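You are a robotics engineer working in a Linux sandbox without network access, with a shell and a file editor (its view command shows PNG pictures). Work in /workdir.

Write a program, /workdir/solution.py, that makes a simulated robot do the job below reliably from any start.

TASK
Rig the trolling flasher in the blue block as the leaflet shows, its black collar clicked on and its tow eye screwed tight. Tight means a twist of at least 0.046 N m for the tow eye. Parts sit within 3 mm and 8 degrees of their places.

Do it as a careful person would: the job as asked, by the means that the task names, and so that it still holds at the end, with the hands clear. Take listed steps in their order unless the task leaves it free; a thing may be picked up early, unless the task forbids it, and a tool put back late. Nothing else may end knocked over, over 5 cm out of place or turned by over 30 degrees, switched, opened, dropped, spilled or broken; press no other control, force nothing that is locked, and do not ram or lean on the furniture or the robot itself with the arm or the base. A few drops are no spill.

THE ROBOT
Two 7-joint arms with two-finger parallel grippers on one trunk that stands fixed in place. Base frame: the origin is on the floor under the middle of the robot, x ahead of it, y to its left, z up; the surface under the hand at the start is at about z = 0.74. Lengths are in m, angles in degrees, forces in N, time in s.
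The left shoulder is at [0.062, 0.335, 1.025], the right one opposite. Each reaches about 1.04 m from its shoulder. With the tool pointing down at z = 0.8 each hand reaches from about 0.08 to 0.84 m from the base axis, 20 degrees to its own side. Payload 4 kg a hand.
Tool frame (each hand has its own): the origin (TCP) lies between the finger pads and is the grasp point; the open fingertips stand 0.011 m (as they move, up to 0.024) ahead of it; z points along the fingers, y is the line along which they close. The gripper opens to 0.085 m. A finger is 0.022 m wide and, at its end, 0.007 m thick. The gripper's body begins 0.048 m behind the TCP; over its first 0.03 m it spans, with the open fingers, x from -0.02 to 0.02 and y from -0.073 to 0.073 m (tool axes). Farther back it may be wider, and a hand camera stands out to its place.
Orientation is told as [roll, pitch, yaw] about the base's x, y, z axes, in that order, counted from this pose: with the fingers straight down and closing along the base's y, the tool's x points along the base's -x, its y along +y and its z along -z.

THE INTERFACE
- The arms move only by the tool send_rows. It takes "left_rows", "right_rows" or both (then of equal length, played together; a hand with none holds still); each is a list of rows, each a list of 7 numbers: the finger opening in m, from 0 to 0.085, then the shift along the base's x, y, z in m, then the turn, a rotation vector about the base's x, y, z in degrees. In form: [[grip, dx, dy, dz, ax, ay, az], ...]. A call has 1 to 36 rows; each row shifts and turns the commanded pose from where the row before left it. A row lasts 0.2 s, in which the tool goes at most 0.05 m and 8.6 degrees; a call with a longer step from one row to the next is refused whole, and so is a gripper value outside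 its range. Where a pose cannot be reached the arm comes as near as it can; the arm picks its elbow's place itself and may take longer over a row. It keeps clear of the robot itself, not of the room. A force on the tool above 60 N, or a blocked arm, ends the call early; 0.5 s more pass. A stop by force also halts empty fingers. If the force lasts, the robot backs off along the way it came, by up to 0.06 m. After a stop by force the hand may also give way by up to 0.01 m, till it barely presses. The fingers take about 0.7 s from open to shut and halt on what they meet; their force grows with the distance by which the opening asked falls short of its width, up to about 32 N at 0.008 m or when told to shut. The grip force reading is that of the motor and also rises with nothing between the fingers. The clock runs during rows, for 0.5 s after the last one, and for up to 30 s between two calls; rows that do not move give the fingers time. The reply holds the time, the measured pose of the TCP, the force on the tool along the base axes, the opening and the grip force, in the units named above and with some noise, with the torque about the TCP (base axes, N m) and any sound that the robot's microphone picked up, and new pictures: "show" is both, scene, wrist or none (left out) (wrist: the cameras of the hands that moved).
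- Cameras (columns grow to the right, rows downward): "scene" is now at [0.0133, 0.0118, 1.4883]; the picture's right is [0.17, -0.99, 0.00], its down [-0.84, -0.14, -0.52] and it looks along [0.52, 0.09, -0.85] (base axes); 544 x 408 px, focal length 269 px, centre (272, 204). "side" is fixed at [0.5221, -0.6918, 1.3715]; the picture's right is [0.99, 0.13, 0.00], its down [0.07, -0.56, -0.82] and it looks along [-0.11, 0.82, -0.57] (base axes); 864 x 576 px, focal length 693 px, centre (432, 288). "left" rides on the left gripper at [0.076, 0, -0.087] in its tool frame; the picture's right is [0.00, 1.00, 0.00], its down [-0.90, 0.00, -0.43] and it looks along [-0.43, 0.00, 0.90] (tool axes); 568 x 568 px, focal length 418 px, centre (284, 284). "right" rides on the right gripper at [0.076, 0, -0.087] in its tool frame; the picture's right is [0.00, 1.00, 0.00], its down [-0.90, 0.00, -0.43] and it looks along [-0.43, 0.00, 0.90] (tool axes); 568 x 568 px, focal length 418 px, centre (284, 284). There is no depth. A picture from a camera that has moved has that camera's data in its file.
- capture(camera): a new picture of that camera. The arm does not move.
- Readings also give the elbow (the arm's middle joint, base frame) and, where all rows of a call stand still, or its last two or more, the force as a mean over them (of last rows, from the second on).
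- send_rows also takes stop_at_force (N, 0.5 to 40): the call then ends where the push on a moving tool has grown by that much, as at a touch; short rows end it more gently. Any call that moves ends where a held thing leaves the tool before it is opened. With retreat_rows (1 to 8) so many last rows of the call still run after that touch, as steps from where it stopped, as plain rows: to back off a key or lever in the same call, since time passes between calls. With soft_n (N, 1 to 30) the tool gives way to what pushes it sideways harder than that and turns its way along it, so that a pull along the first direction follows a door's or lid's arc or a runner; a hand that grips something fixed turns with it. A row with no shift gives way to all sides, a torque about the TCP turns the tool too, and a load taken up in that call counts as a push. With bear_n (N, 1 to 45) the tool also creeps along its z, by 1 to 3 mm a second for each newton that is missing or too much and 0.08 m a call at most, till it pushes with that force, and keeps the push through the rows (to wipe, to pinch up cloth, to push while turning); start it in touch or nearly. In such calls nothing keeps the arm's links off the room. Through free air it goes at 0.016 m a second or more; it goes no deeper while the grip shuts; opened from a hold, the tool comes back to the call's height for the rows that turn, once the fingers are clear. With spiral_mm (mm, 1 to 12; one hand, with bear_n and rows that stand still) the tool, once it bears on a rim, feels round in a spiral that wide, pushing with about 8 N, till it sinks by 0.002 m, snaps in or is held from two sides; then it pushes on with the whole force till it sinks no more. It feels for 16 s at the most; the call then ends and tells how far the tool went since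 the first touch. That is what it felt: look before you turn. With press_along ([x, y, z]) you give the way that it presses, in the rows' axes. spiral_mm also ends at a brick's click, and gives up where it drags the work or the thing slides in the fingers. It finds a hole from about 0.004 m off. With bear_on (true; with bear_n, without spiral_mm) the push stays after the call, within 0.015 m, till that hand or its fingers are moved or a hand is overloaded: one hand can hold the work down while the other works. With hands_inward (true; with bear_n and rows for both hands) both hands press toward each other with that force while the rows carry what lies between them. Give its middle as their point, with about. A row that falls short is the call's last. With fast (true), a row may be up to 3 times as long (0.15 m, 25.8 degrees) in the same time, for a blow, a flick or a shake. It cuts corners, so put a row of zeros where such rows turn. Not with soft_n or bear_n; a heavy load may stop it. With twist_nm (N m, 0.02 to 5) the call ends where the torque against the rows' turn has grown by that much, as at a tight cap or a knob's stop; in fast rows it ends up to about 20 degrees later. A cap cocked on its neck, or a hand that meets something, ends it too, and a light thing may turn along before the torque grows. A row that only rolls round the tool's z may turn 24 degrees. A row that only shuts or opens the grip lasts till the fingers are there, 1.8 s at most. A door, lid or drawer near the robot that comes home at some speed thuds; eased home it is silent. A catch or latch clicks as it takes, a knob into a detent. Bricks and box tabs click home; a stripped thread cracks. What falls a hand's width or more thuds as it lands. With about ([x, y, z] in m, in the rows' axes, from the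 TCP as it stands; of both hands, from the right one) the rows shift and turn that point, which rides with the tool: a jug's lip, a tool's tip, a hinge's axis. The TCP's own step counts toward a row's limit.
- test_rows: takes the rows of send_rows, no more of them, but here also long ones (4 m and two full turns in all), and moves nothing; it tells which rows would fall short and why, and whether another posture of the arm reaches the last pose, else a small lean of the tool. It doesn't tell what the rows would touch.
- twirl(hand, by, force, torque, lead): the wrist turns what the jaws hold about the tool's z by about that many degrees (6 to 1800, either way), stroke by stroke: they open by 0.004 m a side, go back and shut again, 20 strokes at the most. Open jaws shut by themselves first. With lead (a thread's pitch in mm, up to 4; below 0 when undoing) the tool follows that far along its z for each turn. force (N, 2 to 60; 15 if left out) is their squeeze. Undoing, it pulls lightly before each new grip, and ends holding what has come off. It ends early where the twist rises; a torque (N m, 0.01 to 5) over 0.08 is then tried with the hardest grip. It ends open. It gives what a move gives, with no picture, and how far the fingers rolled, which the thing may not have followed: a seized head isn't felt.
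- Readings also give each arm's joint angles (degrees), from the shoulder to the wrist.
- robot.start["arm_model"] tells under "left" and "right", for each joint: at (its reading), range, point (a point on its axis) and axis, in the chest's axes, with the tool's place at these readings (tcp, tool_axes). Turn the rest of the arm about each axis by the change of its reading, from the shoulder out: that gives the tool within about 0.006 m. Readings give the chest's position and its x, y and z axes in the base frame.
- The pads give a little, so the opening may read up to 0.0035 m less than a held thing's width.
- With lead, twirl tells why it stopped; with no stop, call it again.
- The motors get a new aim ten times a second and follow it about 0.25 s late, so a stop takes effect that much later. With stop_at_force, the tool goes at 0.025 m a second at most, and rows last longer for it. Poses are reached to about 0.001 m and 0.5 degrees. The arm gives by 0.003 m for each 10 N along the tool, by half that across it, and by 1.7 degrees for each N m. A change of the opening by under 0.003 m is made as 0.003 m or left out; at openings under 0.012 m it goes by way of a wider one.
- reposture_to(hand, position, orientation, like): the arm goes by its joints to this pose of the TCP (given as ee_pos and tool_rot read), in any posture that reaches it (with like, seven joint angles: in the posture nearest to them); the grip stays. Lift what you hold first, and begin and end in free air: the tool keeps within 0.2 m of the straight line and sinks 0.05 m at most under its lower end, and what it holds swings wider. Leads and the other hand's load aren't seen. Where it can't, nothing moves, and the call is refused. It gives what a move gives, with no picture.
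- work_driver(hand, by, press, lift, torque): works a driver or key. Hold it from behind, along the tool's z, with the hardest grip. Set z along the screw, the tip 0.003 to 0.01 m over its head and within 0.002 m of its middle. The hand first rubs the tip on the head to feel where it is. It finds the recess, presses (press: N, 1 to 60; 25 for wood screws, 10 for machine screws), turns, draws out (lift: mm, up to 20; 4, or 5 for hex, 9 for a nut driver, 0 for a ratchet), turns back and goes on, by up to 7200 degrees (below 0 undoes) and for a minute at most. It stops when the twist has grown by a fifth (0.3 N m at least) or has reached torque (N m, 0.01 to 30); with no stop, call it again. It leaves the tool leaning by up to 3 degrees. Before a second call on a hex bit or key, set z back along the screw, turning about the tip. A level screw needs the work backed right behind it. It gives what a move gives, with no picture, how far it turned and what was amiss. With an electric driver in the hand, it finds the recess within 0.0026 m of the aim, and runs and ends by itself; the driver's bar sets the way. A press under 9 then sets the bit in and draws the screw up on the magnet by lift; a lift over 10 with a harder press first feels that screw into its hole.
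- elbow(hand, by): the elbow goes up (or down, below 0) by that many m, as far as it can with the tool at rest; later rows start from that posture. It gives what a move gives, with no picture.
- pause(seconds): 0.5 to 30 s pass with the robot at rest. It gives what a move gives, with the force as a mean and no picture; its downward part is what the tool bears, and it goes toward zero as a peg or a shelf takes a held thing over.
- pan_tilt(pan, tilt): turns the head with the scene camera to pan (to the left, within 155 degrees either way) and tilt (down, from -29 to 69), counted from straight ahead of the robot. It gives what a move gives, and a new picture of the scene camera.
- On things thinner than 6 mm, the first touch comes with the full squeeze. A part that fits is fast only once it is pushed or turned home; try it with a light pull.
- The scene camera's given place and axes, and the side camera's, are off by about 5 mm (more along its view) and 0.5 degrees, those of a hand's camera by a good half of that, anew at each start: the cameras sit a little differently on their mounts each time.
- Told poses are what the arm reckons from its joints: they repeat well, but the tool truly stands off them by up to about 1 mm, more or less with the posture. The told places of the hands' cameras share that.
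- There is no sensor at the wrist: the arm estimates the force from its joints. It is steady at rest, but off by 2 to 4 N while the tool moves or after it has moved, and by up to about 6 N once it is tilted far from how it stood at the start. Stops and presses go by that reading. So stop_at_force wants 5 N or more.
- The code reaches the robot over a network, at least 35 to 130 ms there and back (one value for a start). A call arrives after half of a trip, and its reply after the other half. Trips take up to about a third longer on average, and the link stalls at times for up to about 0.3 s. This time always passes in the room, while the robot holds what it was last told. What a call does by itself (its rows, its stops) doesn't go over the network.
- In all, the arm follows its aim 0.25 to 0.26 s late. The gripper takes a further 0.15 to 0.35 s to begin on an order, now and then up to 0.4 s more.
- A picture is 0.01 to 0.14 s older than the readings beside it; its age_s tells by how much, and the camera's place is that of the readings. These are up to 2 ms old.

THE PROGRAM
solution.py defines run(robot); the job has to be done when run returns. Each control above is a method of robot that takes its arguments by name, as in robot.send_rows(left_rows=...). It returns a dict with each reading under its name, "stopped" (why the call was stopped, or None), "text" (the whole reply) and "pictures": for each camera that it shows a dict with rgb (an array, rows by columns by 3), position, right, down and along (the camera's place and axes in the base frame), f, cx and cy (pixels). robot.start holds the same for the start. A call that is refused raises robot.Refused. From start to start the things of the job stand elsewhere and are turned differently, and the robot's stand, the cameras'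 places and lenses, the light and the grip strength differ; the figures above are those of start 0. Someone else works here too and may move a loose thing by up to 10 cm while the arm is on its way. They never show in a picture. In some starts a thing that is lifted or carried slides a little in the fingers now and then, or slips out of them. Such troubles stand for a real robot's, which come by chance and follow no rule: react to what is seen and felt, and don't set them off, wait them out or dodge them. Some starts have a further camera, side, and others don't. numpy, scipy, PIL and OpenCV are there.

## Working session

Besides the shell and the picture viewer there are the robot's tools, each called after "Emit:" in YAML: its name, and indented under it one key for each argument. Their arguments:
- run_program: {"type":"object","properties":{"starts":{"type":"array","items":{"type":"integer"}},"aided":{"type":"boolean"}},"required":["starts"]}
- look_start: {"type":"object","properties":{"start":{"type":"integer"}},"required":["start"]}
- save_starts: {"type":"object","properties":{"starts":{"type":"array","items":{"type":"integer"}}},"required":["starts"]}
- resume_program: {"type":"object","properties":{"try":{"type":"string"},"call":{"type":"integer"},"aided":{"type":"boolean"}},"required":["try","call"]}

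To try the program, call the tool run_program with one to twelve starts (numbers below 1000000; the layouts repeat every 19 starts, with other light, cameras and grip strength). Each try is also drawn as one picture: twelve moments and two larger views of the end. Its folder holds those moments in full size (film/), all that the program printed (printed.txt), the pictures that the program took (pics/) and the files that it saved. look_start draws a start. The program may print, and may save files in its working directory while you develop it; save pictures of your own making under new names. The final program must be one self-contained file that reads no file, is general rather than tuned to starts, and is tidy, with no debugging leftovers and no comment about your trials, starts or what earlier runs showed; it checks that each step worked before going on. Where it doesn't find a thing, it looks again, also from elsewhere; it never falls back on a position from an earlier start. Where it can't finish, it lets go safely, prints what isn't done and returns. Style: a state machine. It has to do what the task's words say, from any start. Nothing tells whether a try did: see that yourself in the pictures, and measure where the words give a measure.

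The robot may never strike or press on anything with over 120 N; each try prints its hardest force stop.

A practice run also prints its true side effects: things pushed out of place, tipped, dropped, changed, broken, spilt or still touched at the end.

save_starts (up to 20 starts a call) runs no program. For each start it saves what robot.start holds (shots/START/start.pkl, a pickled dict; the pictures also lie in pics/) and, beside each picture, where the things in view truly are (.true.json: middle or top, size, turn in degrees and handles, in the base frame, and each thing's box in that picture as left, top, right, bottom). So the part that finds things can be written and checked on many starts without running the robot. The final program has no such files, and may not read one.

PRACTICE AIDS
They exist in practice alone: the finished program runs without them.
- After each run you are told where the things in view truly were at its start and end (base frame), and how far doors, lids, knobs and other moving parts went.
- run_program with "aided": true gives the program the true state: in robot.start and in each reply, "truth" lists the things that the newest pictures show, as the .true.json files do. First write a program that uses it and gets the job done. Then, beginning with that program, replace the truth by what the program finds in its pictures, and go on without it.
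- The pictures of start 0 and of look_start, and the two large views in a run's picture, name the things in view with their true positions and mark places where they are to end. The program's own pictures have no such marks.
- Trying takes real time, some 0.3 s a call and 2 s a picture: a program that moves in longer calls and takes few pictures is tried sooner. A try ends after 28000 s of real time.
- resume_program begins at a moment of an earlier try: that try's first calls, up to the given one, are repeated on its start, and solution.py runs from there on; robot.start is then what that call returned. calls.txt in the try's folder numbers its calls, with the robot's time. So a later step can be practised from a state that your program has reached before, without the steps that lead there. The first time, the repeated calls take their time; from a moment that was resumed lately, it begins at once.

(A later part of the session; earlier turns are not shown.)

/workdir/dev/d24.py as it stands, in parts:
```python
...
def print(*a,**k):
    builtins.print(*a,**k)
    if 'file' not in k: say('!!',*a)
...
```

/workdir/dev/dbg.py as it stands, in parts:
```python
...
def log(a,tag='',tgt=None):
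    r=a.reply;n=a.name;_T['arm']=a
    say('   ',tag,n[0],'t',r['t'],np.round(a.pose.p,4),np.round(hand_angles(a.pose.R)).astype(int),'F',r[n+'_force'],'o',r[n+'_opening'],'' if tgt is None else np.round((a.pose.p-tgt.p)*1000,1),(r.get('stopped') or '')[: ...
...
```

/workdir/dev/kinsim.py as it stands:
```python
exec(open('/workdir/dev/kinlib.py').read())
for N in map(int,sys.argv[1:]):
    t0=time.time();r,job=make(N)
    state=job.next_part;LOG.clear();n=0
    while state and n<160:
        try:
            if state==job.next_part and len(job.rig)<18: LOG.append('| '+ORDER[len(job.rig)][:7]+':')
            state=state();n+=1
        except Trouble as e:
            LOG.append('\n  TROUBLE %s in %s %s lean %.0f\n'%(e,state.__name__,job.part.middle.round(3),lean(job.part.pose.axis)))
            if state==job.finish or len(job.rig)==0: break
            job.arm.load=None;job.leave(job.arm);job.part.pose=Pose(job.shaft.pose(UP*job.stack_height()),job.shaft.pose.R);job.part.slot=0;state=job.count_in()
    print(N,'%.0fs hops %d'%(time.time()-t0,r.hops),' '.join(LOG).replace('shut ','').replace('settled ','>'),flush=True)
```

```bash
cd /workdir; (timeout 200 python3 dev/kinflat.py leaf 1 2 3 4 5 6 > /tmp/o1 2>&1 & timeout 200 python3 dev/kinsim.py 5 6 > /tmp/o2 2>&1; wait); cut -c1-330 /tmp/o1; cut -c1-200 /tmp/o2 | tail -12
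```

```text
1 n=12 17s leaf at [ 0.05  -0.104  0.   ] az 57 lean 89: touch r(-32,0) -> [-0.   -0.35] az 89 (11s) touch r(0,0) -> [ 0.01 -0.39] az 89 (1s) shut r(89,-3) in 1.0 r(88,68) shut r(178,-7) in 1.0 r(0,-7) 
2 n=12 100s leaf at [ 0.128 -0.092  0.   ] az 38 lean 89: touch r(-51,0) -> [ 0.12 -0.14] az 86 (13s) touch r(-3,0) -> [ 0.12 -0.21] az 86 (13s) touch r(-3,0) -> [ 0.12 -0.28] az 86 (11s) touch r(-3,0) -> [ 0.12 -0.34] az 86 (11s) 
   TROUBLE there is no way to slide the leaf in slide_part 
   TROUBLE there is no way to slide the leaf in slide_part FAIL
3 n=12 19s leaf at [-0.027 -0.167  0.   ] az -150 lean 89: touch r(119,0) -> [-0.02 -0.33] az 89 (14s) touch r(0,0) -> [-0.01 -0.39] az 89 (1s) shut r(-90,11) in 1.0 r(-90,-60) shut r(179,-7) in 1.0 r(0,-8) 
4 n=12 12s leaf at [ 0.079 -0.097  0.   ] az -176 lean 89: touch r(-86,0) -> [ 0.16 -0.1 ] az -179 (4s) shut r(0,3) in 1.0 r(-90,-67) shut r(0,-8) in 1.0 r(0,-8) 
The flasher is rigged.
5 104s hops 100 | shaft: l(-90,-31) in 22.5 l(-90,58) | keel we: l(-105,52) >l(-75,52) | green b: l(-90,0) set down l(-78,-2) r(86,51) >r(74,51) | star bu: r(42,52) >r(74,51) | disc st: l(-89,52) >l(-
```

Emit:
run_program:
  starts: [81,82,83,84,85,86,87,88]
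  aided: true

```text
start 81: the program ran to its end; ended at 1351 s after 451 calls; force stops 0; side effects: none; picture: runs/024_start81/film.png
truly, at the start (base frame, m): keel weight middle [0.357, 0.166, 0.766], turned 32.0 degrees; green rig bead middle [0.29, 0.337, 0.763], turned 68.0 degrees; star bush middle [0.396, 0.415, 0.767], turned -178.0 degrees; disc star middle [0.49, 0.35, 0.779], turned -90.0 degrees; red rig bead middle [0.289, -0.028, 0.763], turned -124.0 degrees; leaf carrier middle [0.553, 0.188, 0.775], turned -16.0 degrees; core tube middle [0.525, -0.065, 0.783], turned -90.0 degrees; rotor leaf middle [0.511, -0.125, 0.804], turned 0.0 degrees; rotor leaf middle [0.511, -0.17, 0.804], turned 0.0 degrees; rotor leaf middle [0.511, -0.215, 0.804], turned 0.0 degrees; rotor leaf middle [0.511, -0.26, 0.804], turned 0.0 degrees; leaf hood middle [0.311, -0.226, 0.767], turned -122.0 degrees; red rig bead middle [0.472, -0.175, 0.763], turned 83.0 degrees; nose cone middle [0.34, -0.16, 0.766], turned -90.0 degrees; green rig bead middle [0.542, -0.023, 0.763], turned 5.0 degrees; flasher shaft middle [0.4, 0.074, 0.772], turned 0.0 degrees
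truly, at the end (base frame, m): keel weight middle [0.357, 0.166, 0.766], turned 32.0 degrees; green rig bead middle [0.29, 0.337, 0.763], turned 68.0 degrees; star bush middle [0.396, 0.415, 0.767], turned -178.0 degrees; disc star middle [0.489, 0.351, 0.779], turned -30.0 degrees; red rig bead middle [0.289, -0.028, 0.763], turned -124.0 degrees; leaf carrier middle [0.473, 0.161, 0.775], turned -17.0 degrees; core tube middle [0.552, 0.194, 0.763], turned 13.0 degrees; rotor leaf middle [0.511, -0.125, 0.804], turned 0.0 degrees; rotor leaf middle [0.511, -0.17, 0.804], turned 0.0 degrees; rotor leaf middle [0.511, -0.215, 0.804], turned 0.0 degrees; rotor leaf middle [0.31, -0.084, 0.759], turned 78.0 degrees; leaf hood middle [0.311, -0.226, 0.767], turned -122.0 degrees; red rig bead middle [0.472, -0.175, 0.763], turned 83.0 degrees; nose cone middle [0.34, -0.16, 0.766], turned -90.0 degrees; green rig bead middle [0.542, -0.023, 0.763], turned 5.0 degrees; flasher shaft middle [0.4, 0.074, 0.772], turned 0.0 degrees
DROP disc star [-0.064 -0.036  0.   ] t 88.1
Step 1: dropped on purpose.
EXPERIMENT disc star RECOVERED t 312.5
DROP leaf [-0.003 -0.005  0.   ] t 357.0
Step 1: dropped on purpose.
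EXPERIMENT leaf RECOVERED t 730.6
DROP leaf [-0.084  0.09   0.   ] t 731.9
Step 1: dropped on purpose.
Step 1: the core tube slipped from the fingers.
Step 1: the leaf does not come to lie as it should.
Not done: shaft, keel weight, green bead, star bush, disc star, collar, red bead, leaf carrier, core tube, leaf, leaf, leaf, leaf, leaf hood, red bead, nose cone, green bead, tow eye, setting the star and the rotor square.

start 82: the program ran to its end; ended at 1272 s after 443 calls; force stops 0; side effects: none; picture: runs/024_start82/film.png
truly, at the start (base frame, m): keel weight middle [0.447, 0.09, 0.766], turned 5.0 degrees; green rig bead middle [0.305, 0.14, 0.763], turned -51.0 degrees; star bush middle [0.352, 0.157, 0.767], turned 86.0 degrees; disc star middle [0.49, 0.25, 0.779], turned -90.0 degrees; red rig bead middle [0.289, 0.004, 0.763], turned -118.0 degrees; leaf carrier middle [0.546, 0.124, 0.775], turned -80.0 degrees; core tube middle [0.525, -0.165, 0.783], turned -90.0 degrees; rotor leaf middle [0.511, -0.225, 0.804], turned 0.0 degrees; rotor leaf middle [0.511, -0.27, 0.804], turned 0.0 degrees; rotor leaf middle [0.511, -0.315, 0.804], turned 0.0 degrees; rotor leaf middle [0.511, -0.36, 0.804], turned 0.0 degrees; leaf hood middle [0.275, -0.277, 0.763], turned 1.0 degrees; red rig bead middle [0.437, -0.136, 0.763], turned -171.0 degrees; nose cone middle [0.34, -0.26, 0.766], turned -90.0 degrees; green rig bead middle [0.495, 0.032, 0.763], turned -90.0 degrees; flasher shaft middle [0.4, -0.026, 0.772], turned 0.0 degrees
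truly, at the end (base frame, m): keel weight middle [0.447, 0.09, 0.766], turned 5.0 degrees; green rig bead middle [0.305, 0.14, 0.763], turned -51.0 degrees; star bush middle [0.352, 0.157, 0.767], turned 86.0 degrees; disc star middle [0.49, 0.25, 0.779], turned -120.0 degrees; red rig bead middle [0.289, 0.004, 0.763], turned -118.0 degrees; leaf carrier middle [0.546, 0.124, 0.775], turned -80.0 degrees; core tube middle [0.398, -0.214, 0.783], turned -170.0 degrees; rotor leaf middle [0.511, -0.225, 0.804], turned 0.0 degrees; rotor leaf middle [0.511, -0.27, 0.804], turned 0.0 degrees; rotor leaf middle [0.511, -0.315, 0.804], turned 0.0 degrees; rotor leaf middle [0.5, -0.249, 0.763], turned 93.0 degrees; leaf hood middle [0.274, -0.277, 0.763], turned 1.0 degrees; red rig bead middle [0.318, -0.127, 0.763], turned 105.0 degrees; nose cone middle [0.34, -0.26, 0.766], turned -90.0 degrees; green rig bead middle [0.495, 0.032, 0.763], turned -90.0 degrees; flasher shaft middle [0.4, -0.026, 0.772], turned 0.0 degrees
DROP leaf [-0.081  0.096  0.   ] t 103.6
Step 1: dropped on purpose.
Step 1: the leaf does not come to lie as it should.
EXPERIMENT leaf RECOVERED t 599.5
DROP disc star [-0.077  0.006  0.   ] t 651.3
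Step 1: dropped on purpose.
EXPERIMENT disc star RECOVERED t 794.5
DROP leaf [0.014 0.105 0.   ] t 837.8
Step 1: dropped on purpose.
Not done: shaft, keel weight, green bead, star bush, disc star, collar, red bead, leaf carrier, core tube, leaf, leaf, leaf, leaf, leaf hood, red bead, nose cone, green bead, tow eye, setting the star and the rotor square.

start 83: the program ran to its end; ended at 1385 s after 418 calls; force stops 0; side effects: none; picture: runs/024_start83/film.png
truly, at the start (base frame, m): keel weight middle [0.311, 0.343, 0.766], turned 65.0 degrees; green rig bead middle [0.238, -0.089, 0.763], turned -26.0 degrees; star bush middle [0.21, 0.188, 0.75], turned 142.0 degrees; disc star middle [0.44, 0.3, 0.779], turned -90.0 degrees; red rig bead middle [0.343, 0.35, 0.763], turned -161.0 degrees; leaf carrier middle [0.493, 0.162, 0.775], turned -56.0 degrees; core tube middle [0.475, -0.115, 0.783], turned -90.0 degrees; rotor leaf middle [0.461, -0.175, 0.804], turned 0.0 degrees; rotor leaf middle [0.461, -0.22, 0.804], turned 0.0 degrees; rotor leaf middle [0.461, -0.265, 0.804], turned 0.0 degrees; rotor leaf middle [0.461, -0.31, 0.804], turned 0.0 degrees; leaf hood middle [0.275, -0.271, 0.767], turned 16.0 degrees; red rig bead middle [0.489, -0.048, 0.763], turned -167.0 degrees; nose cone middle [0.29, -0.21, 0.766], turned -90.0 degrees; green rig bead middle [0.399, -0.078, 0.763], turned 81.0 degrees; flasher shaft middle [0.35, 0.024, 0.772], turned 0.0 degrees
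truly, at the end (base frame, m): keel weight middle [0.311, 0.343, 0.766], turned 65.0 degrees; green rig bead middle [0.238, -0.089, 0.763], turned -26.0 degrees; star bush middle [0.21, 0.188, 0.75], turned 142.0 degrees; disc star middle [0.534, 0.259, 0.759], turned -90.0 degrees; red rig bead middle [0.343, 0.35, 0.763], turned -161.0 degrees; leaf carrier middle [0.361, -0.162, 0.775], turned -94.0 degrees; core tube middle [0.304, 0.201, 0.783], turned 55.0 degrees; rotor leaf middle [0.461, -0.175, 0.804], turned 0.0 degrees; rotor leaf middle [0.461, -0.22, 0.804], turned 0.0 degrees; rotor leaf middle [0.461, -0.265, 0.804], turned 0.0 degrees; rotor leaf middle [0.499, -0.302, 0.759], turned -29.0 degrees; leaf hood middle [0.275, -0.271, 0.767], turned 16.0 degrees; red rig bead middle [0.489, -0.048, 0.763], turned -167.0 degrees; nose cone middle [0.29, -0.21, 0.766], turned -90.0 degrees; green rig bead middle [0.399, -0.078, 0.763], turned 81.0 degrees; flasher shaft middle [0.35, 0.024, 0.772], turned 0.0 degrees
DROP leaf [-0.037  0.02   0.   ] t 106.5
Step 1: dropped on purpose.
Step 1: the leaf does not come to lie as it should.
Step 1: there is no way to slide the leaf.
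Step 1: there is no way to slide the leaf.
EXPERIMENT leaf GIVEN UP t 902.8
DROP disc star [-0.052 -0.068  0.   ] t 926.4
Step 1: dropped on purpose.
Step 1: the disc star does not come to lie as it should.
Not done: shaft, keel weight, green bead, star bush, disc star, collar, red bead, leaf carrier, core tube, leaf, leaf, leaf, leaf, leaf hood, red bead, nose cone, green bead, tow eye, setting the star and the rotor square.

start 84: the program ran to its end; ended at 1350 s after 470 calls; force stops 0; side effects: none; picture: runs/024_start84/film.png
truly, at the start (base frame, m): keel weight middle [0.356, 0.228, 0.766], turned 151.0 degrees; green rig bead middle [0.495, 0.001, 0.763], turned 25.0 degrees; star bush middle [0.283, 0.054, 0.767], turned 145.0 degrees; disc star middle [0.44, 0.2, 0.779], turned -90.0 degrees; red rig bead middle [0.257, -0.14, 0.763], turned 46.0 degrees; leaf carrier middle [0.455, 0.065, 0.775], turned -90.0 degrees; core tube middle [0.475, -0.215, 0.783], turned -90.0 degrees; rotor leaf middle [0.461, -0.275, 0.804], turned 0.0 degrees; rotor leaf middle [0.461, -0.32, 0.804], turned 0.0 degrees; rotor leaf middle [0.461, -0.365, 0.804], turned 0.0 degrees; rotor leaf middle [0.461, -0.41, 0.804], turned 0.0 degrees; leaf hood middle [0.287, -0.434, 0.767], turned -166.0 degrees; red rig bead middle [0.41, -0.356, 0.763], turned -23.0 degrees; nose cone middle [0.29, -0.31, 0.766], turned -90.0 degrees; green rig bead middle [0.531, -0.224, 0.763], turned 67.0 degrees; flasher shaft middle [0.35, -0.076, 0.772], turned 0.0 degrees
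truly, at the end (base frame, m): keel weight middle [0.356, 0.228, 0.766], turned 151.0 degrees; green rig bead middle [0.495, 0.001, 0.763], turned 25.0 degrees; star bush middle [0.283, 0.054, 0.767], turned 145.0 degrees; disc star middle [0.439, 0.198, 0.783], turned 94.0 degrees; red rig bead middle [0.257, -0.14, 0.763], turned 46.0 degrees; leaf carrier middle [0.455, 0.065, 0.775], turned -90.0 degrees; core tube middle [0.475, -0.215, 0.783], turned -90.0 degrees; rotor leaf middle [0.461, -0.275, 0.804], turned 0.0 degrees; rotor leaf middle [0.461, -0.32, 0.804], turned 0.0 degrees; rotor leaf middle [0.461, -0.365, 0.804], turned 0.0 degrees; rotor leaf middle [0.272, -0.039, 0.773], turned -176.0 degrees; leaf hood middle [0.287, -0.434, 0.767], turned -166.0 degrees; red rig bead middle [0.41, -0.356, 0.763], turned -23.0 degrees; nose cone middle [0.37, -0.293, 0.765], turned -83.0 degrees; green rig bead middle [0.531, -0.224, 0.763], turned 67.0 degrees; flasher shaft middle [0.35, -0.076, 0.772], turned 0.0 degrees
Step 1: the leaf slipped from the fingers.
DROP leaf [-0.008 -0.032  0.   ] t 193.7
Step 1: dropped on purpose.
Step 1: the leaf does not go into the rack.
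Step 1: the leaf does not go into the rack.
EXPERIMENT leaf RECOVERED t 477.4
DROP disc star [-0.058 -0.086  0.   ] t 525.9
Step 1: dropped on purpose.
EXPERIMENT disc star RECOVERED t 959.6
DROP leaf [-0.037 -0.011  0.   ] t 1018.4
Step 1: dropped on purpose.
Step 1: the leaf is not where it was.
Step 1: the leaf is not where it was.
Not done: shaft, keel weight, green bead, star bush, disc star, collar, red bead, leaf carrier, core tube, leaf, leaf, leaf, leaf, leaf hood, red bead, nose cone, green bead, tow eye, setting the star and the rotor square.

start 85: the program ran to its end; ended at 1300 s after 407 calls; force stops 0; side effects: none; picture: runs/024_start85/film.png
truly, at the start (base frame, m): keel weight middle [0.4, -0.181, 0.766], turned 133.0 degrees; green rig bead middle [0.443, 0.121, 0.763], turned 105.0 degrees; star bush middle [0.432, 0.325, 0.767], turned -100.0 degrees; disc star middle [0.59, 0.25, 0.779], turned -90.0 degrees; red rig bead middle [0.495, 0.156, 0.763], turned 49.0 degrees; leaf carrier middle [0.583, 0.13, 0.775], turned -109.0 degrees; core tube middle [0.625, -0.165, 0.783], turned -90.0 degrees; rotor leaf middle [0.611, -0.225, 0.804], turned 0.0 degrees; rotor leaf middle [0.611, -0.27, 0.804], turned 0.0 degrees; rotor leaf middle [0.611, -0.315, 0.804], turned 0.0 degrees; rotor leaf middle [0.611, -0.36, 0.804], turned 0.0 degrees; leaf hood middle [0.522, -0.332, 0.767], turned -133.0 degrees; red rig bead middle [0.697, -0.216, 0.745], turned -178.0 degrees; nose cone middle [0.44, -0.26, 0.765], turned -90.0 degrees; green rig bead middle [0.647, -0.318, 0.763], turned -73.0 degrees; flasher shaft middle [0.5, -0.026, 0.772], turned 0.0 degrees
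truly, at the end (base frame, m): keel weight middle [0.4, -0.181, 0.766], turned 133.0 degrees; green rig bead middle [0.443, 0.121, 0.763], turned 105.0 degrees; star bush middle [0.432, 0.325, 0.767], turned -100.0 degrees; disc star middle [0.59, 0.25, 0.779], turned -150.0 degrees; red rig bead middle [0.494, 0.185, 0.763], turned 37.0 degrees; leaf carrier middle [0.583, 0.13, 0.775], turned -109.0 degrees; core tube middle [0.625, -0.165, 0.783], turned -90.0 degrees; rotor leaf middle [0.611, -0.225, 0.804], turned 0.0 degrees; rotor leaf middle [0.611, -0.27, 0.804], turned 0.0 degrees; rotor leaf middle [0.61, -0.316, 0.804], turned 0.0 degrees; rotor leaf middle [0.666, -0.346, 0.76], turned -75.0 degrees; leaf hood middle [0.5, -0.35, 0.767], turned -147.0 degrees; red rig bead middle [0.511, -0.212, 0.763], turned 68.0 degrees; nose cone middle [0.44, -0.26, 0.766], turned -90.0 degrees; green rig bead middle [0.42, -0.023, 0.763], turned -79.0 degrees; flasher shaft middle [0.5, -0.026, 0.772], turned 0.0 degrees
DROP disc star [-0.069 -0.061  0.   ] t 90.7
Step 1: dropped on purpose.
Step 1: the disc star does not come to lie as it should.
EXPERIMENT disc star RECOVERED t 607.1
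DROP leaf [0.01 0.04 0.  ] t 649.5
Step 1: dropped on purpose.
Step 1: the red bead does not come to lie as it should.
Not done: shaft, keel weight, green bead, star bush, disc star, collar, red bead, leaf carrier, core tube, leaf, leaf, leaf, leaf, leaf hood, red bead, nose cone, green bead, tow eye, setting the star and the rotor square.

start 86: the program ran to its end; ended at 1309 s after 482 calls; force stops 0; side effects: none; picture: runs/024_start86/film.png
truly, at the start (base frame, m): keel weight middle [0.38, 0.381, 0.766], turned -37.0 degrees; green rig bead middle [0.514, 0.17, 0.763], turned -171.0 degrees; star bush middle [0.552, 0.419, 0.767], turned 96.0 degrees; disc star middle [0.54, 0.35, 0.779], turned -90.0 degrees; red rig bead middle [0.42, 0.215, 0.763], turned -175.0 degrees; leaf carrier middle [0.598, 0.176, 0.775], turned -120.0 degrees; core tube middle [0.575, -0.065, 0.783], turned -90.0 degrees; rotor leaf middle [0.561, -0.125, 0.804], turned 0.0 degrees; rotor leaf middle [0.561, -0.17, 0.804], turned 0.0 degrees; rotor leaf middle [0.561, -0.215, 0.804], turned 0.0 degrees; rotor leaf middle [0.561, -0.26, 0.804], turned 0.0 degrees; leaf hood middle [0.481, -0.262, 0.767], turned 57.0 degrees; red rig bead middle [0.475, -0.142, 0.763], turned 171.0 degrees; nose cone middle [0.39, -0.16, 0.766], turned -90.0 degrees; green rig bead middle [0.371, 0.109, 0.763], turned 71.0 degrees; flasher shaft middle [0.45, 0.074, 0.772], turned 0.0 degrees
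truly, at the end (base frame, m): keel weight middle [0.38, 0.381, 0.766], turned -37.0 degrees; green rig bead middle [0.514, 0.17, 0.763], turned -171.0 degrees; star bush middle [0.552, 0.419, 0.767], turned 96.0 degrees; disc star middle [0.58, 0.314, 0.759], turned 54.0 degrees; red rig bead middle [0.42, 0.215, 0.763], turned -175.0 degrees; leaf carrier middle [0.598, 0.176, 0.775], turned -120.0 degrees; core tube middle [0.575, -0.065, 0.783], turned -90.0 degrees; rotor leaf middle [0.561, -0.125, 0.804], turned 0.0 degrees; rotor leaf middle [0.561, -0.17, 0.804], turned 0.0 degrees; rotor leaf middle [0.561, -0.215, 0.804], turned 0.0 degrees; rotor leaf middle [0.56, -0.26, 0.804], turned 0.0 degrees; leaf hood middle [0.481, -0.262, 0.767], turned 57.0 degrees; red rig bead middle [0.475, -0.142, 0.763], turned 171.0 degrees; nose cone middle [0.39, -0.16, 0.766], turned -90.0 degrees; green rig bead middle [0.371, 0.109, 0.763], turned 71.0 degrees; flasher shaft middle [0.45, 0.074, 0.772], turned 0.0 degrees
DROP disc star [-0.066  0.015  0.   ] t 89.4
Step 1: dropped on purpose.
EXPERIMENT disc star RECOVERED t 199.7
DROP leaf [-0.023  0.044  0.   ] t 256.4
Step 1: dropped on purpose.
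EXPERIMENT leaf RECOVERED t 610.0
DROP leaf [-0.083  0.089  0.   ] t 611.2
Step 1: dropped on purpose.
EXPERIMENT leaf RECOVERED t 888.8
DROP leaf [-0.098  0.11   0.   ] t 890.4
Step 1: dropped on purpose.
EXPERIMENT leaf RECOVERED t 1288.7
Not done: shaft, keel weight, green bead, star bush, disc star, collar, red bead, leaf carrier, core tube, leaf, leaf, leaf, leaf, leaf hood, red bead, nose cone, green bead, tow eye, setting the star and the rotor square.

start 87: the program ran to its end; ended at 716 s after 252 calls; force stops 0; side effects: none; picture: runs/024_start87/film.png
truly, at the start (base frame, m): keel weight middle [0.472, 0.139, 0.766], turned -98.0 degrees; green rig bead middle [0.435, 0.232, 0.763], turned -30.0 degrees; star bush middle [0.472, 0.072, 0.767], turned 102.0 degrees; disc star middle [0.54, 0.2, 0.779], turned -90.0 degrees; red rig bead middle [0.341, 0.012, 0.763], turned -132.0 degrees; leaf carrier middle [0.317, -0.078, 0.768], turned -48.0 degrees; core tube middle [0.575, -0.215, 0.783], turned -90.0 degrees; rotor leaf middle [0.561, -0.275, 0.804], turned 0.0 degrees; rotor leaf middle [0.561, -0.32, 0.804], turned 0.0 degrees; rotor leaf middle [0.561, -0.365, 0.804], turned 0.0 degrees; rotor leaf middle [0.561, -0.41, 0.804], turned 0.0 degrees; leaf hood middle [0.469, -0.372, 0.767], turned -37.0 degrees; red rig bead middle [0.539, -0.211, 0.763], turned 55.0 degrees; nose cone middle [0.39, -0.31, 0.766], turned -90.0 degrees; green rig bead middle [0.455, -0.291, 0.763], turned -14.0 degrees; flasher shaft middle [0.45, -0.076, 0.772], turned 0.0 degrees
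truly, at the end (base frame, m): keel weight middle [0.472, 0.139, 0.766], turned -98.0 degrees; green rig bead middle [0.435, 0.232, 0.763], turned -30.0 degrees; star bush middle [0.472, 0.072, 0.767], turned 102.0 degrees; disc star middle [0.541, 0.2, 0.779], turned -88.0 degrees; red rig bead middle [0.341, 0.012, 0.763], turned -132.0 degrees; leaf carrier middle [0.317, -0.078, 0.768], turned -48.0 degrees; core tube middle [0.575, -0.215, 0.783], turned -90.0 degrees; rotor leaf middle [0.561, -0.275, 0.804], turned 0.0 degrees; rotor leaf middle [0.561, -0.32, 0.804], turned 0.0 degrees; rotor leaf middle [0.561, -0.365, 0.804], turned 0.0 degrees; rotor leaf middle [0.569, -0.388, 0.763], turned 75.0 degrees; leaf hood middle [0.577, 0.067, 0.767], turned -9.0 degrees; red rig bead middle [0.539, -0.211, 0.763], turned 55.0 degrees; nose cone middle [0.39, -0.31, 0.766], turned -90.0 degrees; green rig bead middle [0.393, 0.084, 0.763], turned -8.0 degrees; flasher shaft middle [0.45, -0.076, 0.772], turned 0.0 degrees
DROP disc star [0.015 0.035 0.   ] t 87.4
Step 1: dropped on purpose.
EXPERIMENT disc star RECOVERED t 168.7
DROP leaf [-0.045  0.015  0.   ] t 201.8
Step 1: dropped on purpose.
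Step 1: there is no way to slide the leaf.
Step 1: there is no way to slide the leaf.
Step 1: the leaf does not come to lie as it should.
EXPERIMENT leaf GIVEN UP t 710.2
Not done: shaft, keel weight, green bead, star bush, disc star, collar, red bead, leaf carrier, core tube, leaf, leaf, leaf, leaf, leaf hood, red bead, nose cone, green bead, tow eye, setting the star and the rotor square.

start 88: the program ran to its end; ended at 1370 s after 479 calls; force stops 0; side effects: none; picture: runs/024_start88/film.png
truly, at the start (base frame, m): keel weight middle [0.566, 0.413, 0.766], turned 47.0 degrees; green rig bead middle [0.408, 0.301, 0.763], turned 24.0 degrees; star bush middle [0.306, 0.334, 0.767], turned -34.0 degrees; disc star middle [0.49, 0.35, 0.779], turned -90.0 degrees; red rig bead middle [0.511, 0.435, 0.763], turned -141.0 degrees; leaf carrier middle [0.331, 0.427, 0.775], turned 113.0 degrees; core tube middle [0.525, -0.065, 0.783], turned -90.0 degrees; rotor leaf middle [0.511, -0.125, 0.804], turned 0.0 degrees; rotor leaf middle [0.511, -0.17, 0.804], turned 0.0 degrees; rotor leaf middle [0.511, -0.215, 0.804], turned 0.0 degrees; rotor leaf middle [0.511, -0.26, 0.804], turned 0.0 degrees; leaf hood middle [0.424, -0.276, 0.767], turned 106.0 degrees; red rig bead middle [0.558, 0.057, 0.763], turned 2.0 degrees; nose cone middle [0.34, -0.16, 0.766], turned -90.0 degrees; green rig bead middle [0.407, -0.135, 0.763], turned -104.0 degrees; flasher shaft middle [0.4, 0.074, 0.772], turned 0.0 degrees
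truly, at the end (base frame, m): keel weight middle [0.566, 0.413, 0.766], turned 47.0 degrees; green rig bead middle [0.407, 0.302, 0.763], turned 24.0 degrees; star bush middle [0.306, 0.334, 0.767], turned -34.0 degrees; disc star middle [0.49, 0.35, 0.779], turned -89.0 degrees; red rig bead middle [0.511, 0.435, 0.763], turned -141.0 degrees; leaf carrier middle [0.331, 0.427, 0.775], turned 113.0 degrees; core tube middle [0.525, -0.065, 0.783], turned -90.0 degrees; rotor leaf middle [0.511, -0.125, 0.804], turned 0.0 degrees; rotor leaf middle [0.511, -0.17, 0.804], turned 0.0 degrees; rotor leaf middle [0.511, -0.215, 0.804], turned 0.0 degrees; rotor leaf middle [0.509, -0.256, 0.802], turned 4.0 degrees; leaf hood middle [0.424, -0.276, 0.767], turned 106.0 degrees; red rig bead middle [0.558, 0.057, 0.763], turned 2.0 degrees; nose cone middle [0.34, -0.16, 0.766], turned -90.0 degrees; green rig bead middle [0.407, -0.135, 0.763], turned -104.0 degrees; flasher shaft middle [0.4, 0.074, 0.772], turned 0.0 degrees
DROP leaf [-0.062  0.09   0.   ] t 98.8
Step 1: dropped on purpose.
EXPERIMENT leaf RECOVERED t 503.4
DROP disc star [-0.039 -0.084  0.   ] t 542.9
Step 1: dropped on purpose.
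EXPERIMENT disc star RECOVERED t 642.3
DROP leaf [-0.002  0.069  0.   ] t 684.3
Step 1: dropped on purpose.
Step 1: the leaf is not where it was.
Step 1: the leaf does not come to lie as it should.
EXPERIMENT leaf RECOVERED t 1347.2
Not done: shaft, keel weight, green bead, star bush, disc star, collar, red bead, leaf carrier, core tube, leaf, leaf, leaf, leaf, leaf hood, red bead, nose cone, green bead, tow eye, setting the star and the rotor square.
```

```bash
cd /workdir; cat > dev/brief.py <<'E'
import sys,re
d='/workdir/runs/'+sys.argv[1];a,b=(map(float,sys.argv[2:4]) if len(sys.argv)>2 else (0,1e9));t=0;out=[]
for l in open(d+'/log.txt'):
    l=l.rstrip()
    m=re.match(r'== ck (\d+) (\w+) \d+ (.*) t ([\d.]+)',l)
    if m:
        t=float(m[4])
        if a<=t<=b and m[2] in('slide_part','set_down','put_back'): print('ck',m[1],m[2],m[3],'t',t)
        continue
    if not a<=t<=b or ' kept ' in l or ' slid ' in l or t<60 or l.startswith('    led'): continue
    l=re.sub(r' d \[.*?\] rot \[.*?\]','',l);l=re.sub(r'F \[.*?\] ','',l);l=re.sub(r'\s+',' ',l);l=re.sub(r'(\d\.\d\d\d)\d',r'\1',l)
    print(l[:150])
E
python3 dev/brief.py 024_start81 300 1400
```

```text
 back l t 324.1 [0.485 0.343 0.791] [60 52] o 0.060
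#047 located leaf [ 0.509 -0.260 0.834] lean 0.3 yaw 0.8 share 0.686 TRUE err [-1.2 -0.8 0.8] tilt 1 yaw 0.0
 shut r t 353.4 [ 0.510 -0.260 0.851] [ 1 -8] o 0.001 [-0.3 0.1 -0.6]
#048 held leaf [0.001 0. 0.016] lean 172.1 yaw 0.0 share 0.000 TRUE err [-0.8 -1. 1.2] tilt 1 yaw 1.0
!! DROP leaf [-0.003 -0.005 0. ] t 357.0
!! Step 1: dropped on purpose.
#066 survey leaf carrier [0.472 0.160 0.786 ] lean 0.0 yaw 73.2 share 0.802
#067 survey leaf [ 0.659 -0.264 0.757] lean 84.1 yaw -15.9 share 0.740
#068 located leaf [ 0.662 -0.262 0.756] lean 86.9 yaw -6.6 share 0.714 TRUE err [1.9 0.2 0.3] tilt 84 yaw 1.0
 shut r t 435.4 [ 0.621 -0.262 0.77 ] [ 1 -11] o 0.001 [ 0.1 0.7 -0.2]
ck 160 put_back leaf t 437.2
ck 160 set_down leaf t 437.2
 set down r t 447.5 [ 0.402 -0.118 0.788] [ 32 -14] o 0.001 [ 0.3 0.5 -0.5]
#069 located leaf [ 0.434 -0.098 0.777] lean 85.0 yaw 34.7 share 0.686 TRUE err [ 0.8 -0.5 1.8] tilt 84 yaw 33.0
 shut r t 476.6 [ 0.426 -0.103 0.791] [ 33 -17] o 0.001 [-0. 0.2 -0.4]
ck 176 put_back leaf t 478.3
ck 176 set_down leaf t 478.3
 set down r t 485.1 [ 0.414 -0.091 0.789] [ 82 -22] o 0.001 [0.3 0.4 1. ]
#070 located leaf [ 0.415 -0.084 0.777] lean 84.7 yaw 86.2 share 0.687 TRUE err [ 0.9 -0.5 2.1] tilt 84 yaw 83.0
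 shut r t 511.6 [ 0.416 -0.080 0.792] [ 83 -17] o 0.001 [ 0.1 0.1 -0.8]
ck 190 put_back leaf t 513.4
ck 190 set_down leaf t 513.4
 set down r t 518.1 [ 0.416 -0.077 0.788] [ 82 -22] o 0.001 [ 0.7 -0.3 1.1] stopped in row 10 (right hand): the forc
#071 located leaf [ 0.415 -0.086 0.776] lean 85.8 yaw 82.5 share 0.682 TRUE err [ 0.7 -0.8 0.8] tilt 84 yaw 82.0
 shut r t 544.7 [ 0.416 -0.081 0.792] [ 82 -18] o 0.001 [ 0. -0.4 0.9]
ck 204 put_back leaf t 546.5
ck 204 set_down leaf t 546.5
 set down r t 551.1 [ 0.415 -0.077 0.789] [ 82 -22] o 0.001 [-0.4 0.4 0.2]
#072 located leaf [ 0.413 -0.080 0.760] lean 90.0 yaw -22.8 share 0.867 TRUE err [0.7 0.2 1.2] tilt 90 yaw -23.0
#073 located leaf [ 0.413 -0.082 0.759] lean 90.0 yaw -24.4 share 0.817 TRUE err [-0.1 -1.5 0.6] tilt 90 yaw -23.0
ck 215 slide_part leaf t 572.3
 touch r t 602.4 [ 0.400 -0.108 0.780] [-25 0] o 0.047 [ 0. 0.6 -0.5] stopped in row 11 (right hand): the forc
#074 located leaf [ 0.398 -0.236 0.759] lean 90.0 yaw 0.7 share 0.859 TRUE err [ 0.2 -0.2 0.6] tilt 90 yaw 1.0
ck 229 slide_part leaf t 627.2
 touch r t 647.3 [ 0.399 -0.266 0.780] [0 0] o 0.047 [ 0.2 -0.2 -0.4] stopped in row 10 (right hand): the forc
#075 located leaf [ 0.398 -0.305 0.764] lean 70.9 yaw 0.7 share 0.795 TRUE err [ 0.2 -0.6 0.9] tilt 70 yaw 1.0
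 shut r t 681.6 [ 0.398 -0.340 0.769] [91 -3] o 0.029 [-0.4 0. 0. ]
ck 246 put_back leaf t 683.4
#076 held leaf [ 0.036 -0.000 0.002] lean 111.8 yaw 89.5 share 0.760 TRUE err [-0.7 -1.2 -0.3] tilt 1 yaw 1.0
#077 over leaf [ 0.509 -0.260 0.857 ] lean 0.2 yaw 0.7 share 0.000 TRUE err [-1.3 -1.6 -0. ] tilt 1 yaw 1.0
 in -0.8 r t 705.2 [ 0.509 -0.277 0.801] [91 68] o 0.029 stopped in row 21 (right hand): the forc
#078 located leaf [ 0.508 -0.261 0.835] lean 1.5 yaw 1.5 share 0.806 TRUE err [-1.1 -1.2 1.1] tilt 1 yaw 1.0
 shut r t 727.9 [ 0.508 -0.261 0.852] [ 1 -6] o 0.001 [ 0.1 0.2 -0.2]
#079 held leaf [0.001 0. 0.017] lean 172.1 yaw -0.2 share 0.000 TRUE err [-0.5 -0.3 1. ] tilt 1 yaw 1.0
!! EXPERIMENT leaf RECOVERED t 730.6
!! DROP leaf [-0.084 0.09 0. ] t 731.9
!! Step 1: dropped on purpose.
#097 survey leaf [ 0.398 -0.170 0.768] lean 95.6 yaw -169.1 share 0.724
#098 located leaf [ 0.337 -0.171 0.773] lean 82.4 yaw 6.1 share 0.721 TRUE err [-3. 0.2 -3.7] tilt 84 yaw 1.0
 shut r t 803.4 [ 0.367 -0.17 0.785] [ 1 -2] o 0.001 [-0.4 0.6 -0.2]
ck 297 put_back leaf t 805.1
ck 297 set_down leaf t 805.1
 set down r t 810.2 [ 0.408 -0.112 0.788] [-18 6] o 0.001 [-0.4 0.3 -1.1]
#099 located leaf [ 0.387 -0.091 0.758] lean 90.0 yaw 77.9 share 0.889 TRUE err [-0.7 0.6 -0.7] tilt 90 yaw 78.0
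#100 located leaf [ 0.387 -0.091 0.758] lean 90.0 yaw 77.8 share 0.875 TRUE err [-0.7 0.5 -0.5] tilt 90 yaw 78.0
ck 308 slide_part leaf t 830.6
 touch r t 875.7 [ 0.415 -0.103 0.782] [ 78 -12] o 0.048 [0.8 0.5 0.6] stopped in row 9 (right hand): the force
#101 located leaf [ 0.407 -0.047 0.759] lean 90.0 yaw 77.5 share 0.893 TRUE err [ 0.3 -1. 0.3] tilt 90 yaw 78.0
ck 321 slide_part leaf t 888.8
 touch r t 930.1 [ 0.436 -0.054 0.782] [ 77 -25] o 0.048 [ 0.2 0.3 -0.3] stopped in row 11 (right hand): the forc
#102 located leaf [ 0.451 -0.027 0.759] lean 90.0 yaw 77.3 share 0.874 TRUE err [ 0.6 -0.1 0.6] tilt 90 yaw 78.0
ck 335 slide_part leaf t 946.0
#103 located core tube [ 0.524 -0.064 0.77 ] lean 0.0 yaw -0.0 share 0.823 TRUE err [-0.4 0.6 0.4] tilt 0 yaw -90.0
 shut r t 1007.0 [ 0.513 -0.061 0.785 ] [-15 52] o 0.010 [0.1 0.1 0.4]
#105 held core tube [-0.005 -0. 0.018] lean 127.9 yaw -23.4 share 0.939 TRUE err [-0.3 0.6 -0.2] tilt 0 yaw -90.0
ck 348 set_down core tube t 1008.8
 [STOP 352] stopped (right hand): the held thing left the tool; the commanded pose is now the measured one [0.060, 0.335, 1.445] [0.337, -0.161, 1.293
 [352 t=1026.6] ['heard: thud']
!! Step 1: the core tube slipped from the fingers.
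#123 survey core tube [0.554 0.179 0.764] lean 89.3 yaw 39.5 share 0.800
#124 located leaf [ 0.450 -0.027 0.759] lean 90.0 yaw 77.7 share 0.892 TRUE err [0.1 0.3 0.4] tilt 90 yaw 78.0
ck 376 slide_part leaf t 1089.9
 touch r t 1131.1 [ 0.480 -0.033 0.78 ] [78 0] o 0.048 [ 0.5 0.2 -0.5] stopped in row 11 (right hand): the forc
#125 located leaf [ 0.414 -0.064 0.759] lean 90.0 yaw 77.9 share 0.906 TRUE err [-0.2 -0.3 0.1] tilt 90 yaw 78.0
ck 389 slide_part leaf t 1144.2
 touch r t 1186.6 [ 0.443 -0.069 0.780] [78 0] o 0.048 [-0. 0.6 0. ] stopped in row 10 (right hand): the forc
 [STOP 399] stopped in row 1 (right hand): the held thing left the tool; the commanded pose is now the measured one [0.061, 0.336, 1.446] [0.278, -0.2
#126 located leaf [ 0.375 -0.092 0.759] lean 90.0 yaw 78.2 share 0.877 TRUE err [ 0.5 -0.7 0.1] tilt 90 yaw 78.0
ck 403 slide_part leaf t 1198.3
 touch r t 1240.5 [ 0.404 -0.098 0.780] [78 0] o 0.047 [-0.1 0.3 0. ] stopped in row 9 (right hand): the force
#127 located leaf [ 0.330 -0.072 0.759] lean 90.0 yaw 78.2 share 0.905 TRUE err [ 0. -0.1 0.4] tilt 90 yaw 78.0
ck 417 slide_part leaf t 1253.0
 touch r t 1293.6 [ 0.359 -0.078 0.780] [78 0] o 0.047 [-0.3 0.4 -0.2] stopped in row 10 (right hand): the forc
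!! Step 1: the leaf does not come to lie as it should.
!! Not done: shaft, keel weight, green bead, star bush, disc star, collar, red bead, leaf carrier, core tube, leaf, leaf, leaf, leaf, leaf hood, red b
```

```bash
cd /workdir; cat > dev/brief.py <<'E'
import sys,re
d='/workdir/runs/'+sys.argv[1];a,b=(map(float,sys.argv[2:4]) if len(sys.argv)>2 else (0,1e9));t=0;out=[]
for l in open(d+'/log.txt'):
    l=l.rstrip()
    m=re.match(r'== ck (\d+) (\w+) \d+ (.*) t ([\d.]+)',l)
    if m:
        t=float(m[4])
        if a<=t<=b and m[2] in('slide_part','put_back'): print('\n ck',m[1],m[2],end=' ')
        continue
    if not a<=t<=b or ' kept ' in l or ' slid ' in l or t<60 or l.startswith('    led') or ' over ' in l: continue
    l=re.sub(r' d \[.*?\] rot \[.*?\]','',l);l=re.sub(r'F \[.*?\] ','',l);l=re.sub(r'\s+',' ',l);l=re.sub(r'(\d\.\d\d\d)\d',r'\1',l).replace('0.','.').replace('[ ','[')
    m=re.match(r' (shut|touch|set down|in \S+|back) (\w) t (\d+)\S* \[.*?\] (\[.*?\])',l)
    if m: print('|',m[1],m[2],m[4],end=' ');continue
    print('\n'+l[:125].replace('share','q').replace('TRUE err','e').replace('located','loc'),end=' ')
E
python3 dev/brief.py 024_start82 100 600; python3 dev/brief.py 024_start82 830 1400;echo; python3 dev/brief.py 024_start87 200 1400
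```

```text
#040 survey leaf [.499 -.262 .779] lean 82.7 yaw 5.9 q .704 
#041 loc leaf [.499 -.261 .780] lean 79.9 yaw 18.0 q .694 e [-2.6 -.2 2.4] tilt 84 yaw 1.0 | shut r [2 -12] 
 ck 61 put_back | set down r [-6 -22] 
#042 loc leaf [.418 -.372 .774] lean 89.7 yaw .8 q .718 e [-1.2 -.7 1.6] tilt 96 yaw 174.0 | shut r [-7 -22] 
 ck 76 put_back | set down r [-6 -22] 
#043 loc leaf [.405 -.371 .774] lean 89.9 yaw 1.8 q .726 e [-.2 -.4 1.2] tilt 96 yaw 174.0 | shut r [-6 -22] 
 ck 89 put_back | set down r [-6 -22] 
#044 loc leaf [.405 -.372 .774] lean 9.0 yaw 38.9 q .715 e [-.6 .1 1.3] tilt 96 yaw 175.0 | shut r [-6 -22] 
 ck 102 put_back | set down r [-6 -22] 
#045 loc leaf [.406 -.371 .772] lean 97.0 yaw 17.6 q .717 e [.7 -.6 3.2] tilt 96 yaw 174.0 | shut r [-7 -21] 
 ck 115 put_back | set down r [-6 -14] 
#046 loc leaf [.405 -.373 .760] lean 9.0 yaw -117.6 q .861 e [.2 .2 1.7] tilt 90 yaw -119.0 
#047 loc leaf [.405 -.373 .758] lean 93.4 yaw -117.3 q .823 e [-.1 .2 1.3] tilt 90 yaw -119.0 
 ck 126 slide_part | touch r [-117 0] 
#048 loc leaf [.472 -.364 .760] lean 9.0 yaw -38.7 q .832 e [-1.8 -.3 1.4] tilt 90 yaw -38.0 
 ck 141 slide_part | touch r [-38 12] 
#049 loc leaf [.454 -.320 .759] lean 9.0 yaw -1.7 q .829 e [-1.4 -.2 .4] tilt 90 yaw -1.0 
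 ck 153 slide_part | touch r [-1 0] 
!! Step 1: the leaf does not come to lie as it should. 
#068 loc leaf [.439 -.403 .765] lean 68.7 yaw -1.2 q .811 e [-.5 .9 .9] tilt 70 yaw .0 | shut r [-91 1] 
 ck 193 put_back 
#069 held leaf [-.033 .000 .001] lean 115.2 yaw -89.8 q .771 e [-1.1 .3 .2] tilt 1 yaw 4.0 | in 15.2 r [-90 -65] | in 15.2 r [-90 -65] | in -3.1 r [-90 -65] 
#073 loc leaf [.508 -.361 .835] lean 2.0 yaw 3.7 q .591 e [-1.6 1. 3.2] tilt 6 yaw 3.0 | shut r [4 -9] 
#074 held leaf [.001 . .017] lean 171.9 yaw .1 q .000 e [-1.3 .5 3.3] tilt 2 yaw 4.0 
!! EXPERIMENT leaf RECOVERED t 599.5 | in 19.3 r [4 -9] | in 19.4 r [4 -9] | in .2 r [4 -9] 
#121 survey leaf [.528 -.247 .762] lean 9.0 yaw 92.7 q .829 
#122 loc leaf [.468 -.250 .762] lean 9.0 yaw 92.6 q .842 e [-1.8 -. -.1] tilt 90 yaw 93.0 
 ck 354 slide_part 
#123 loc tow eye [.453 -.170 .765] lean 93.8 yaw 93.6 q .764 | shut r [4 -8] 
#125 held tow eye [-.004 .000 .018] lean 94.8 yaw -9.0 q .748 | set down r [113 62] 
 ck 372 slide_part 
#126 loc core tube [.524 -.165 .769] lean .0 yaw -.1 q .801 e [-.8 -.1 .3] tilt 0 yaw -9.0 | shut r [-30 52] 
#128 held core tube [-.004 . .017] lean 127.7 yaw -43.5 q .961 e [-.5 -.2 -.5] tilt 0 yaw -91.0 | set down r [-90 54] 
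 ck 392 slide_part 
#129 loc red bead [.436 -.135 .763] lean .0 yaw -.1 q .783 e [-.5 .3 .4] tilt 0 yaw -171.0 | shut l [-30 52] 
#131 held red bead [-.008 . .021] lean 127.4 yaw -43.4 q .951 e [-1.1 .2 1.1] tilt 0 yaw -171.0 | set down l [-108 54] 
 ck 412 slide_part 
#132 loc red bead [.398 -.212 .763] lean .0 yaw -.1 q .791 e [-.1 1.1 .2] tilt 0 yaw 111.0 | shut l [-105 52] 
#134 held red bead [-.007 . .020] lean 127.9 yaw -99.1 q .952 e [.8 .9 .9] tilt 0 yaw 111.0 | set down l [-111 54] 
 ck 428 slide_part 
#135 loc core tube [.398 -.333 .770] lean .0 yaw -.1 q .864 e [-.4 .7 .5] tilt 0 yaw -151.0 | shut l [-90 52] 
#137 held core tube [-.004 . .017] lean 127.7 yaw -9.0 q .984 e [.5 -.2 -.3] tilt 0 yaw -151.0 | set down l [-108 54] 
!! Not done: shaft, keel weight, green bead, star bush, disc star, collar, red bead, leaf carrier, core tube, leaf, leaf, lea 

#062 survey leaf [.597 -.397 .765] lean 89.7 yaw 71.3 q .714 
#063 loc leaf [.599 -.396 .763] lean 9.6 yaw 71.8 q .830 e [-.1 .4 1.1] tilt 90 yaw 72.0 
 ck 108 slide_part 
#064 loc leaf hood [.468 -.372 .771] lean .0 yaw -1.8 q .809 e [-.1 -.4 -.2] tilt 0 yaw -37.0 | shut r [58 52] 
#066 held leaf hood [-.008 . .021] lean 128.7 yaw 7.4 q .731 e [-.1 -.8 -1.1] tilt 0 yaw -37.0 | set down r [87 50] 
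 ck 124 slide_part 
#067 loc tow eye [.668 -.321 .747] lean 97.7 yaw -27.0 q .600 
#068 loc tow eye [.670 -.321 .746] lean 97.6 yaw -38.2 q .678 
#069 loc tow eye [.669 -.320 .747] lean 103.6 yaw -27.8 q .710 
#070 loc tow eye [.670 -.321 .746] lean 98.7 yaw -35.0 q .686 
#071 loc tow eye [.670 -.320 .747] lean 106.7 yaw -32.6 q .695 | shut r [-121 -31] 
#073 held tow eye [.006 -.000 .018] lean 103.6 yaw -91.4 q .575 | set down r [107 62] 
 ck 164 slide_part 
#074 loc green bead [.455 -.291 .763] lean .0 yaw -.1 q .871 e [.1 -.5 .1] tilt 0 yaw -14.0 | shut r [90 52] 
#076 held green bead [-.008 -.000 .020] lean 129.8 yaw 9.1 q .720 e [-. -.5 -.6] tilt 1 yaw -18.0 | set down r [101 50] 
 ck 184 slide_part 
!! Step 1: there is no way to slide the leaf. 
#095 loc leaf [.598 -.395 .765] lean 86.2 yaw 77.0 q .743 e [. -.8 .3] tilt 90 yaw 75.0 
 ck 208 slide_part 
!! Step 1: there is no way to slide the leaf. 
!! Step 1: the leaf does not come to lie as it should. 
!! EXPERIMENT leaf GIVEN UP t 71.2 
!! Not done: shaft, keel weight, green bead, star bush, disc star, collar, red bead, leaf carrier, core tube, leaf, leaf, lea 
```

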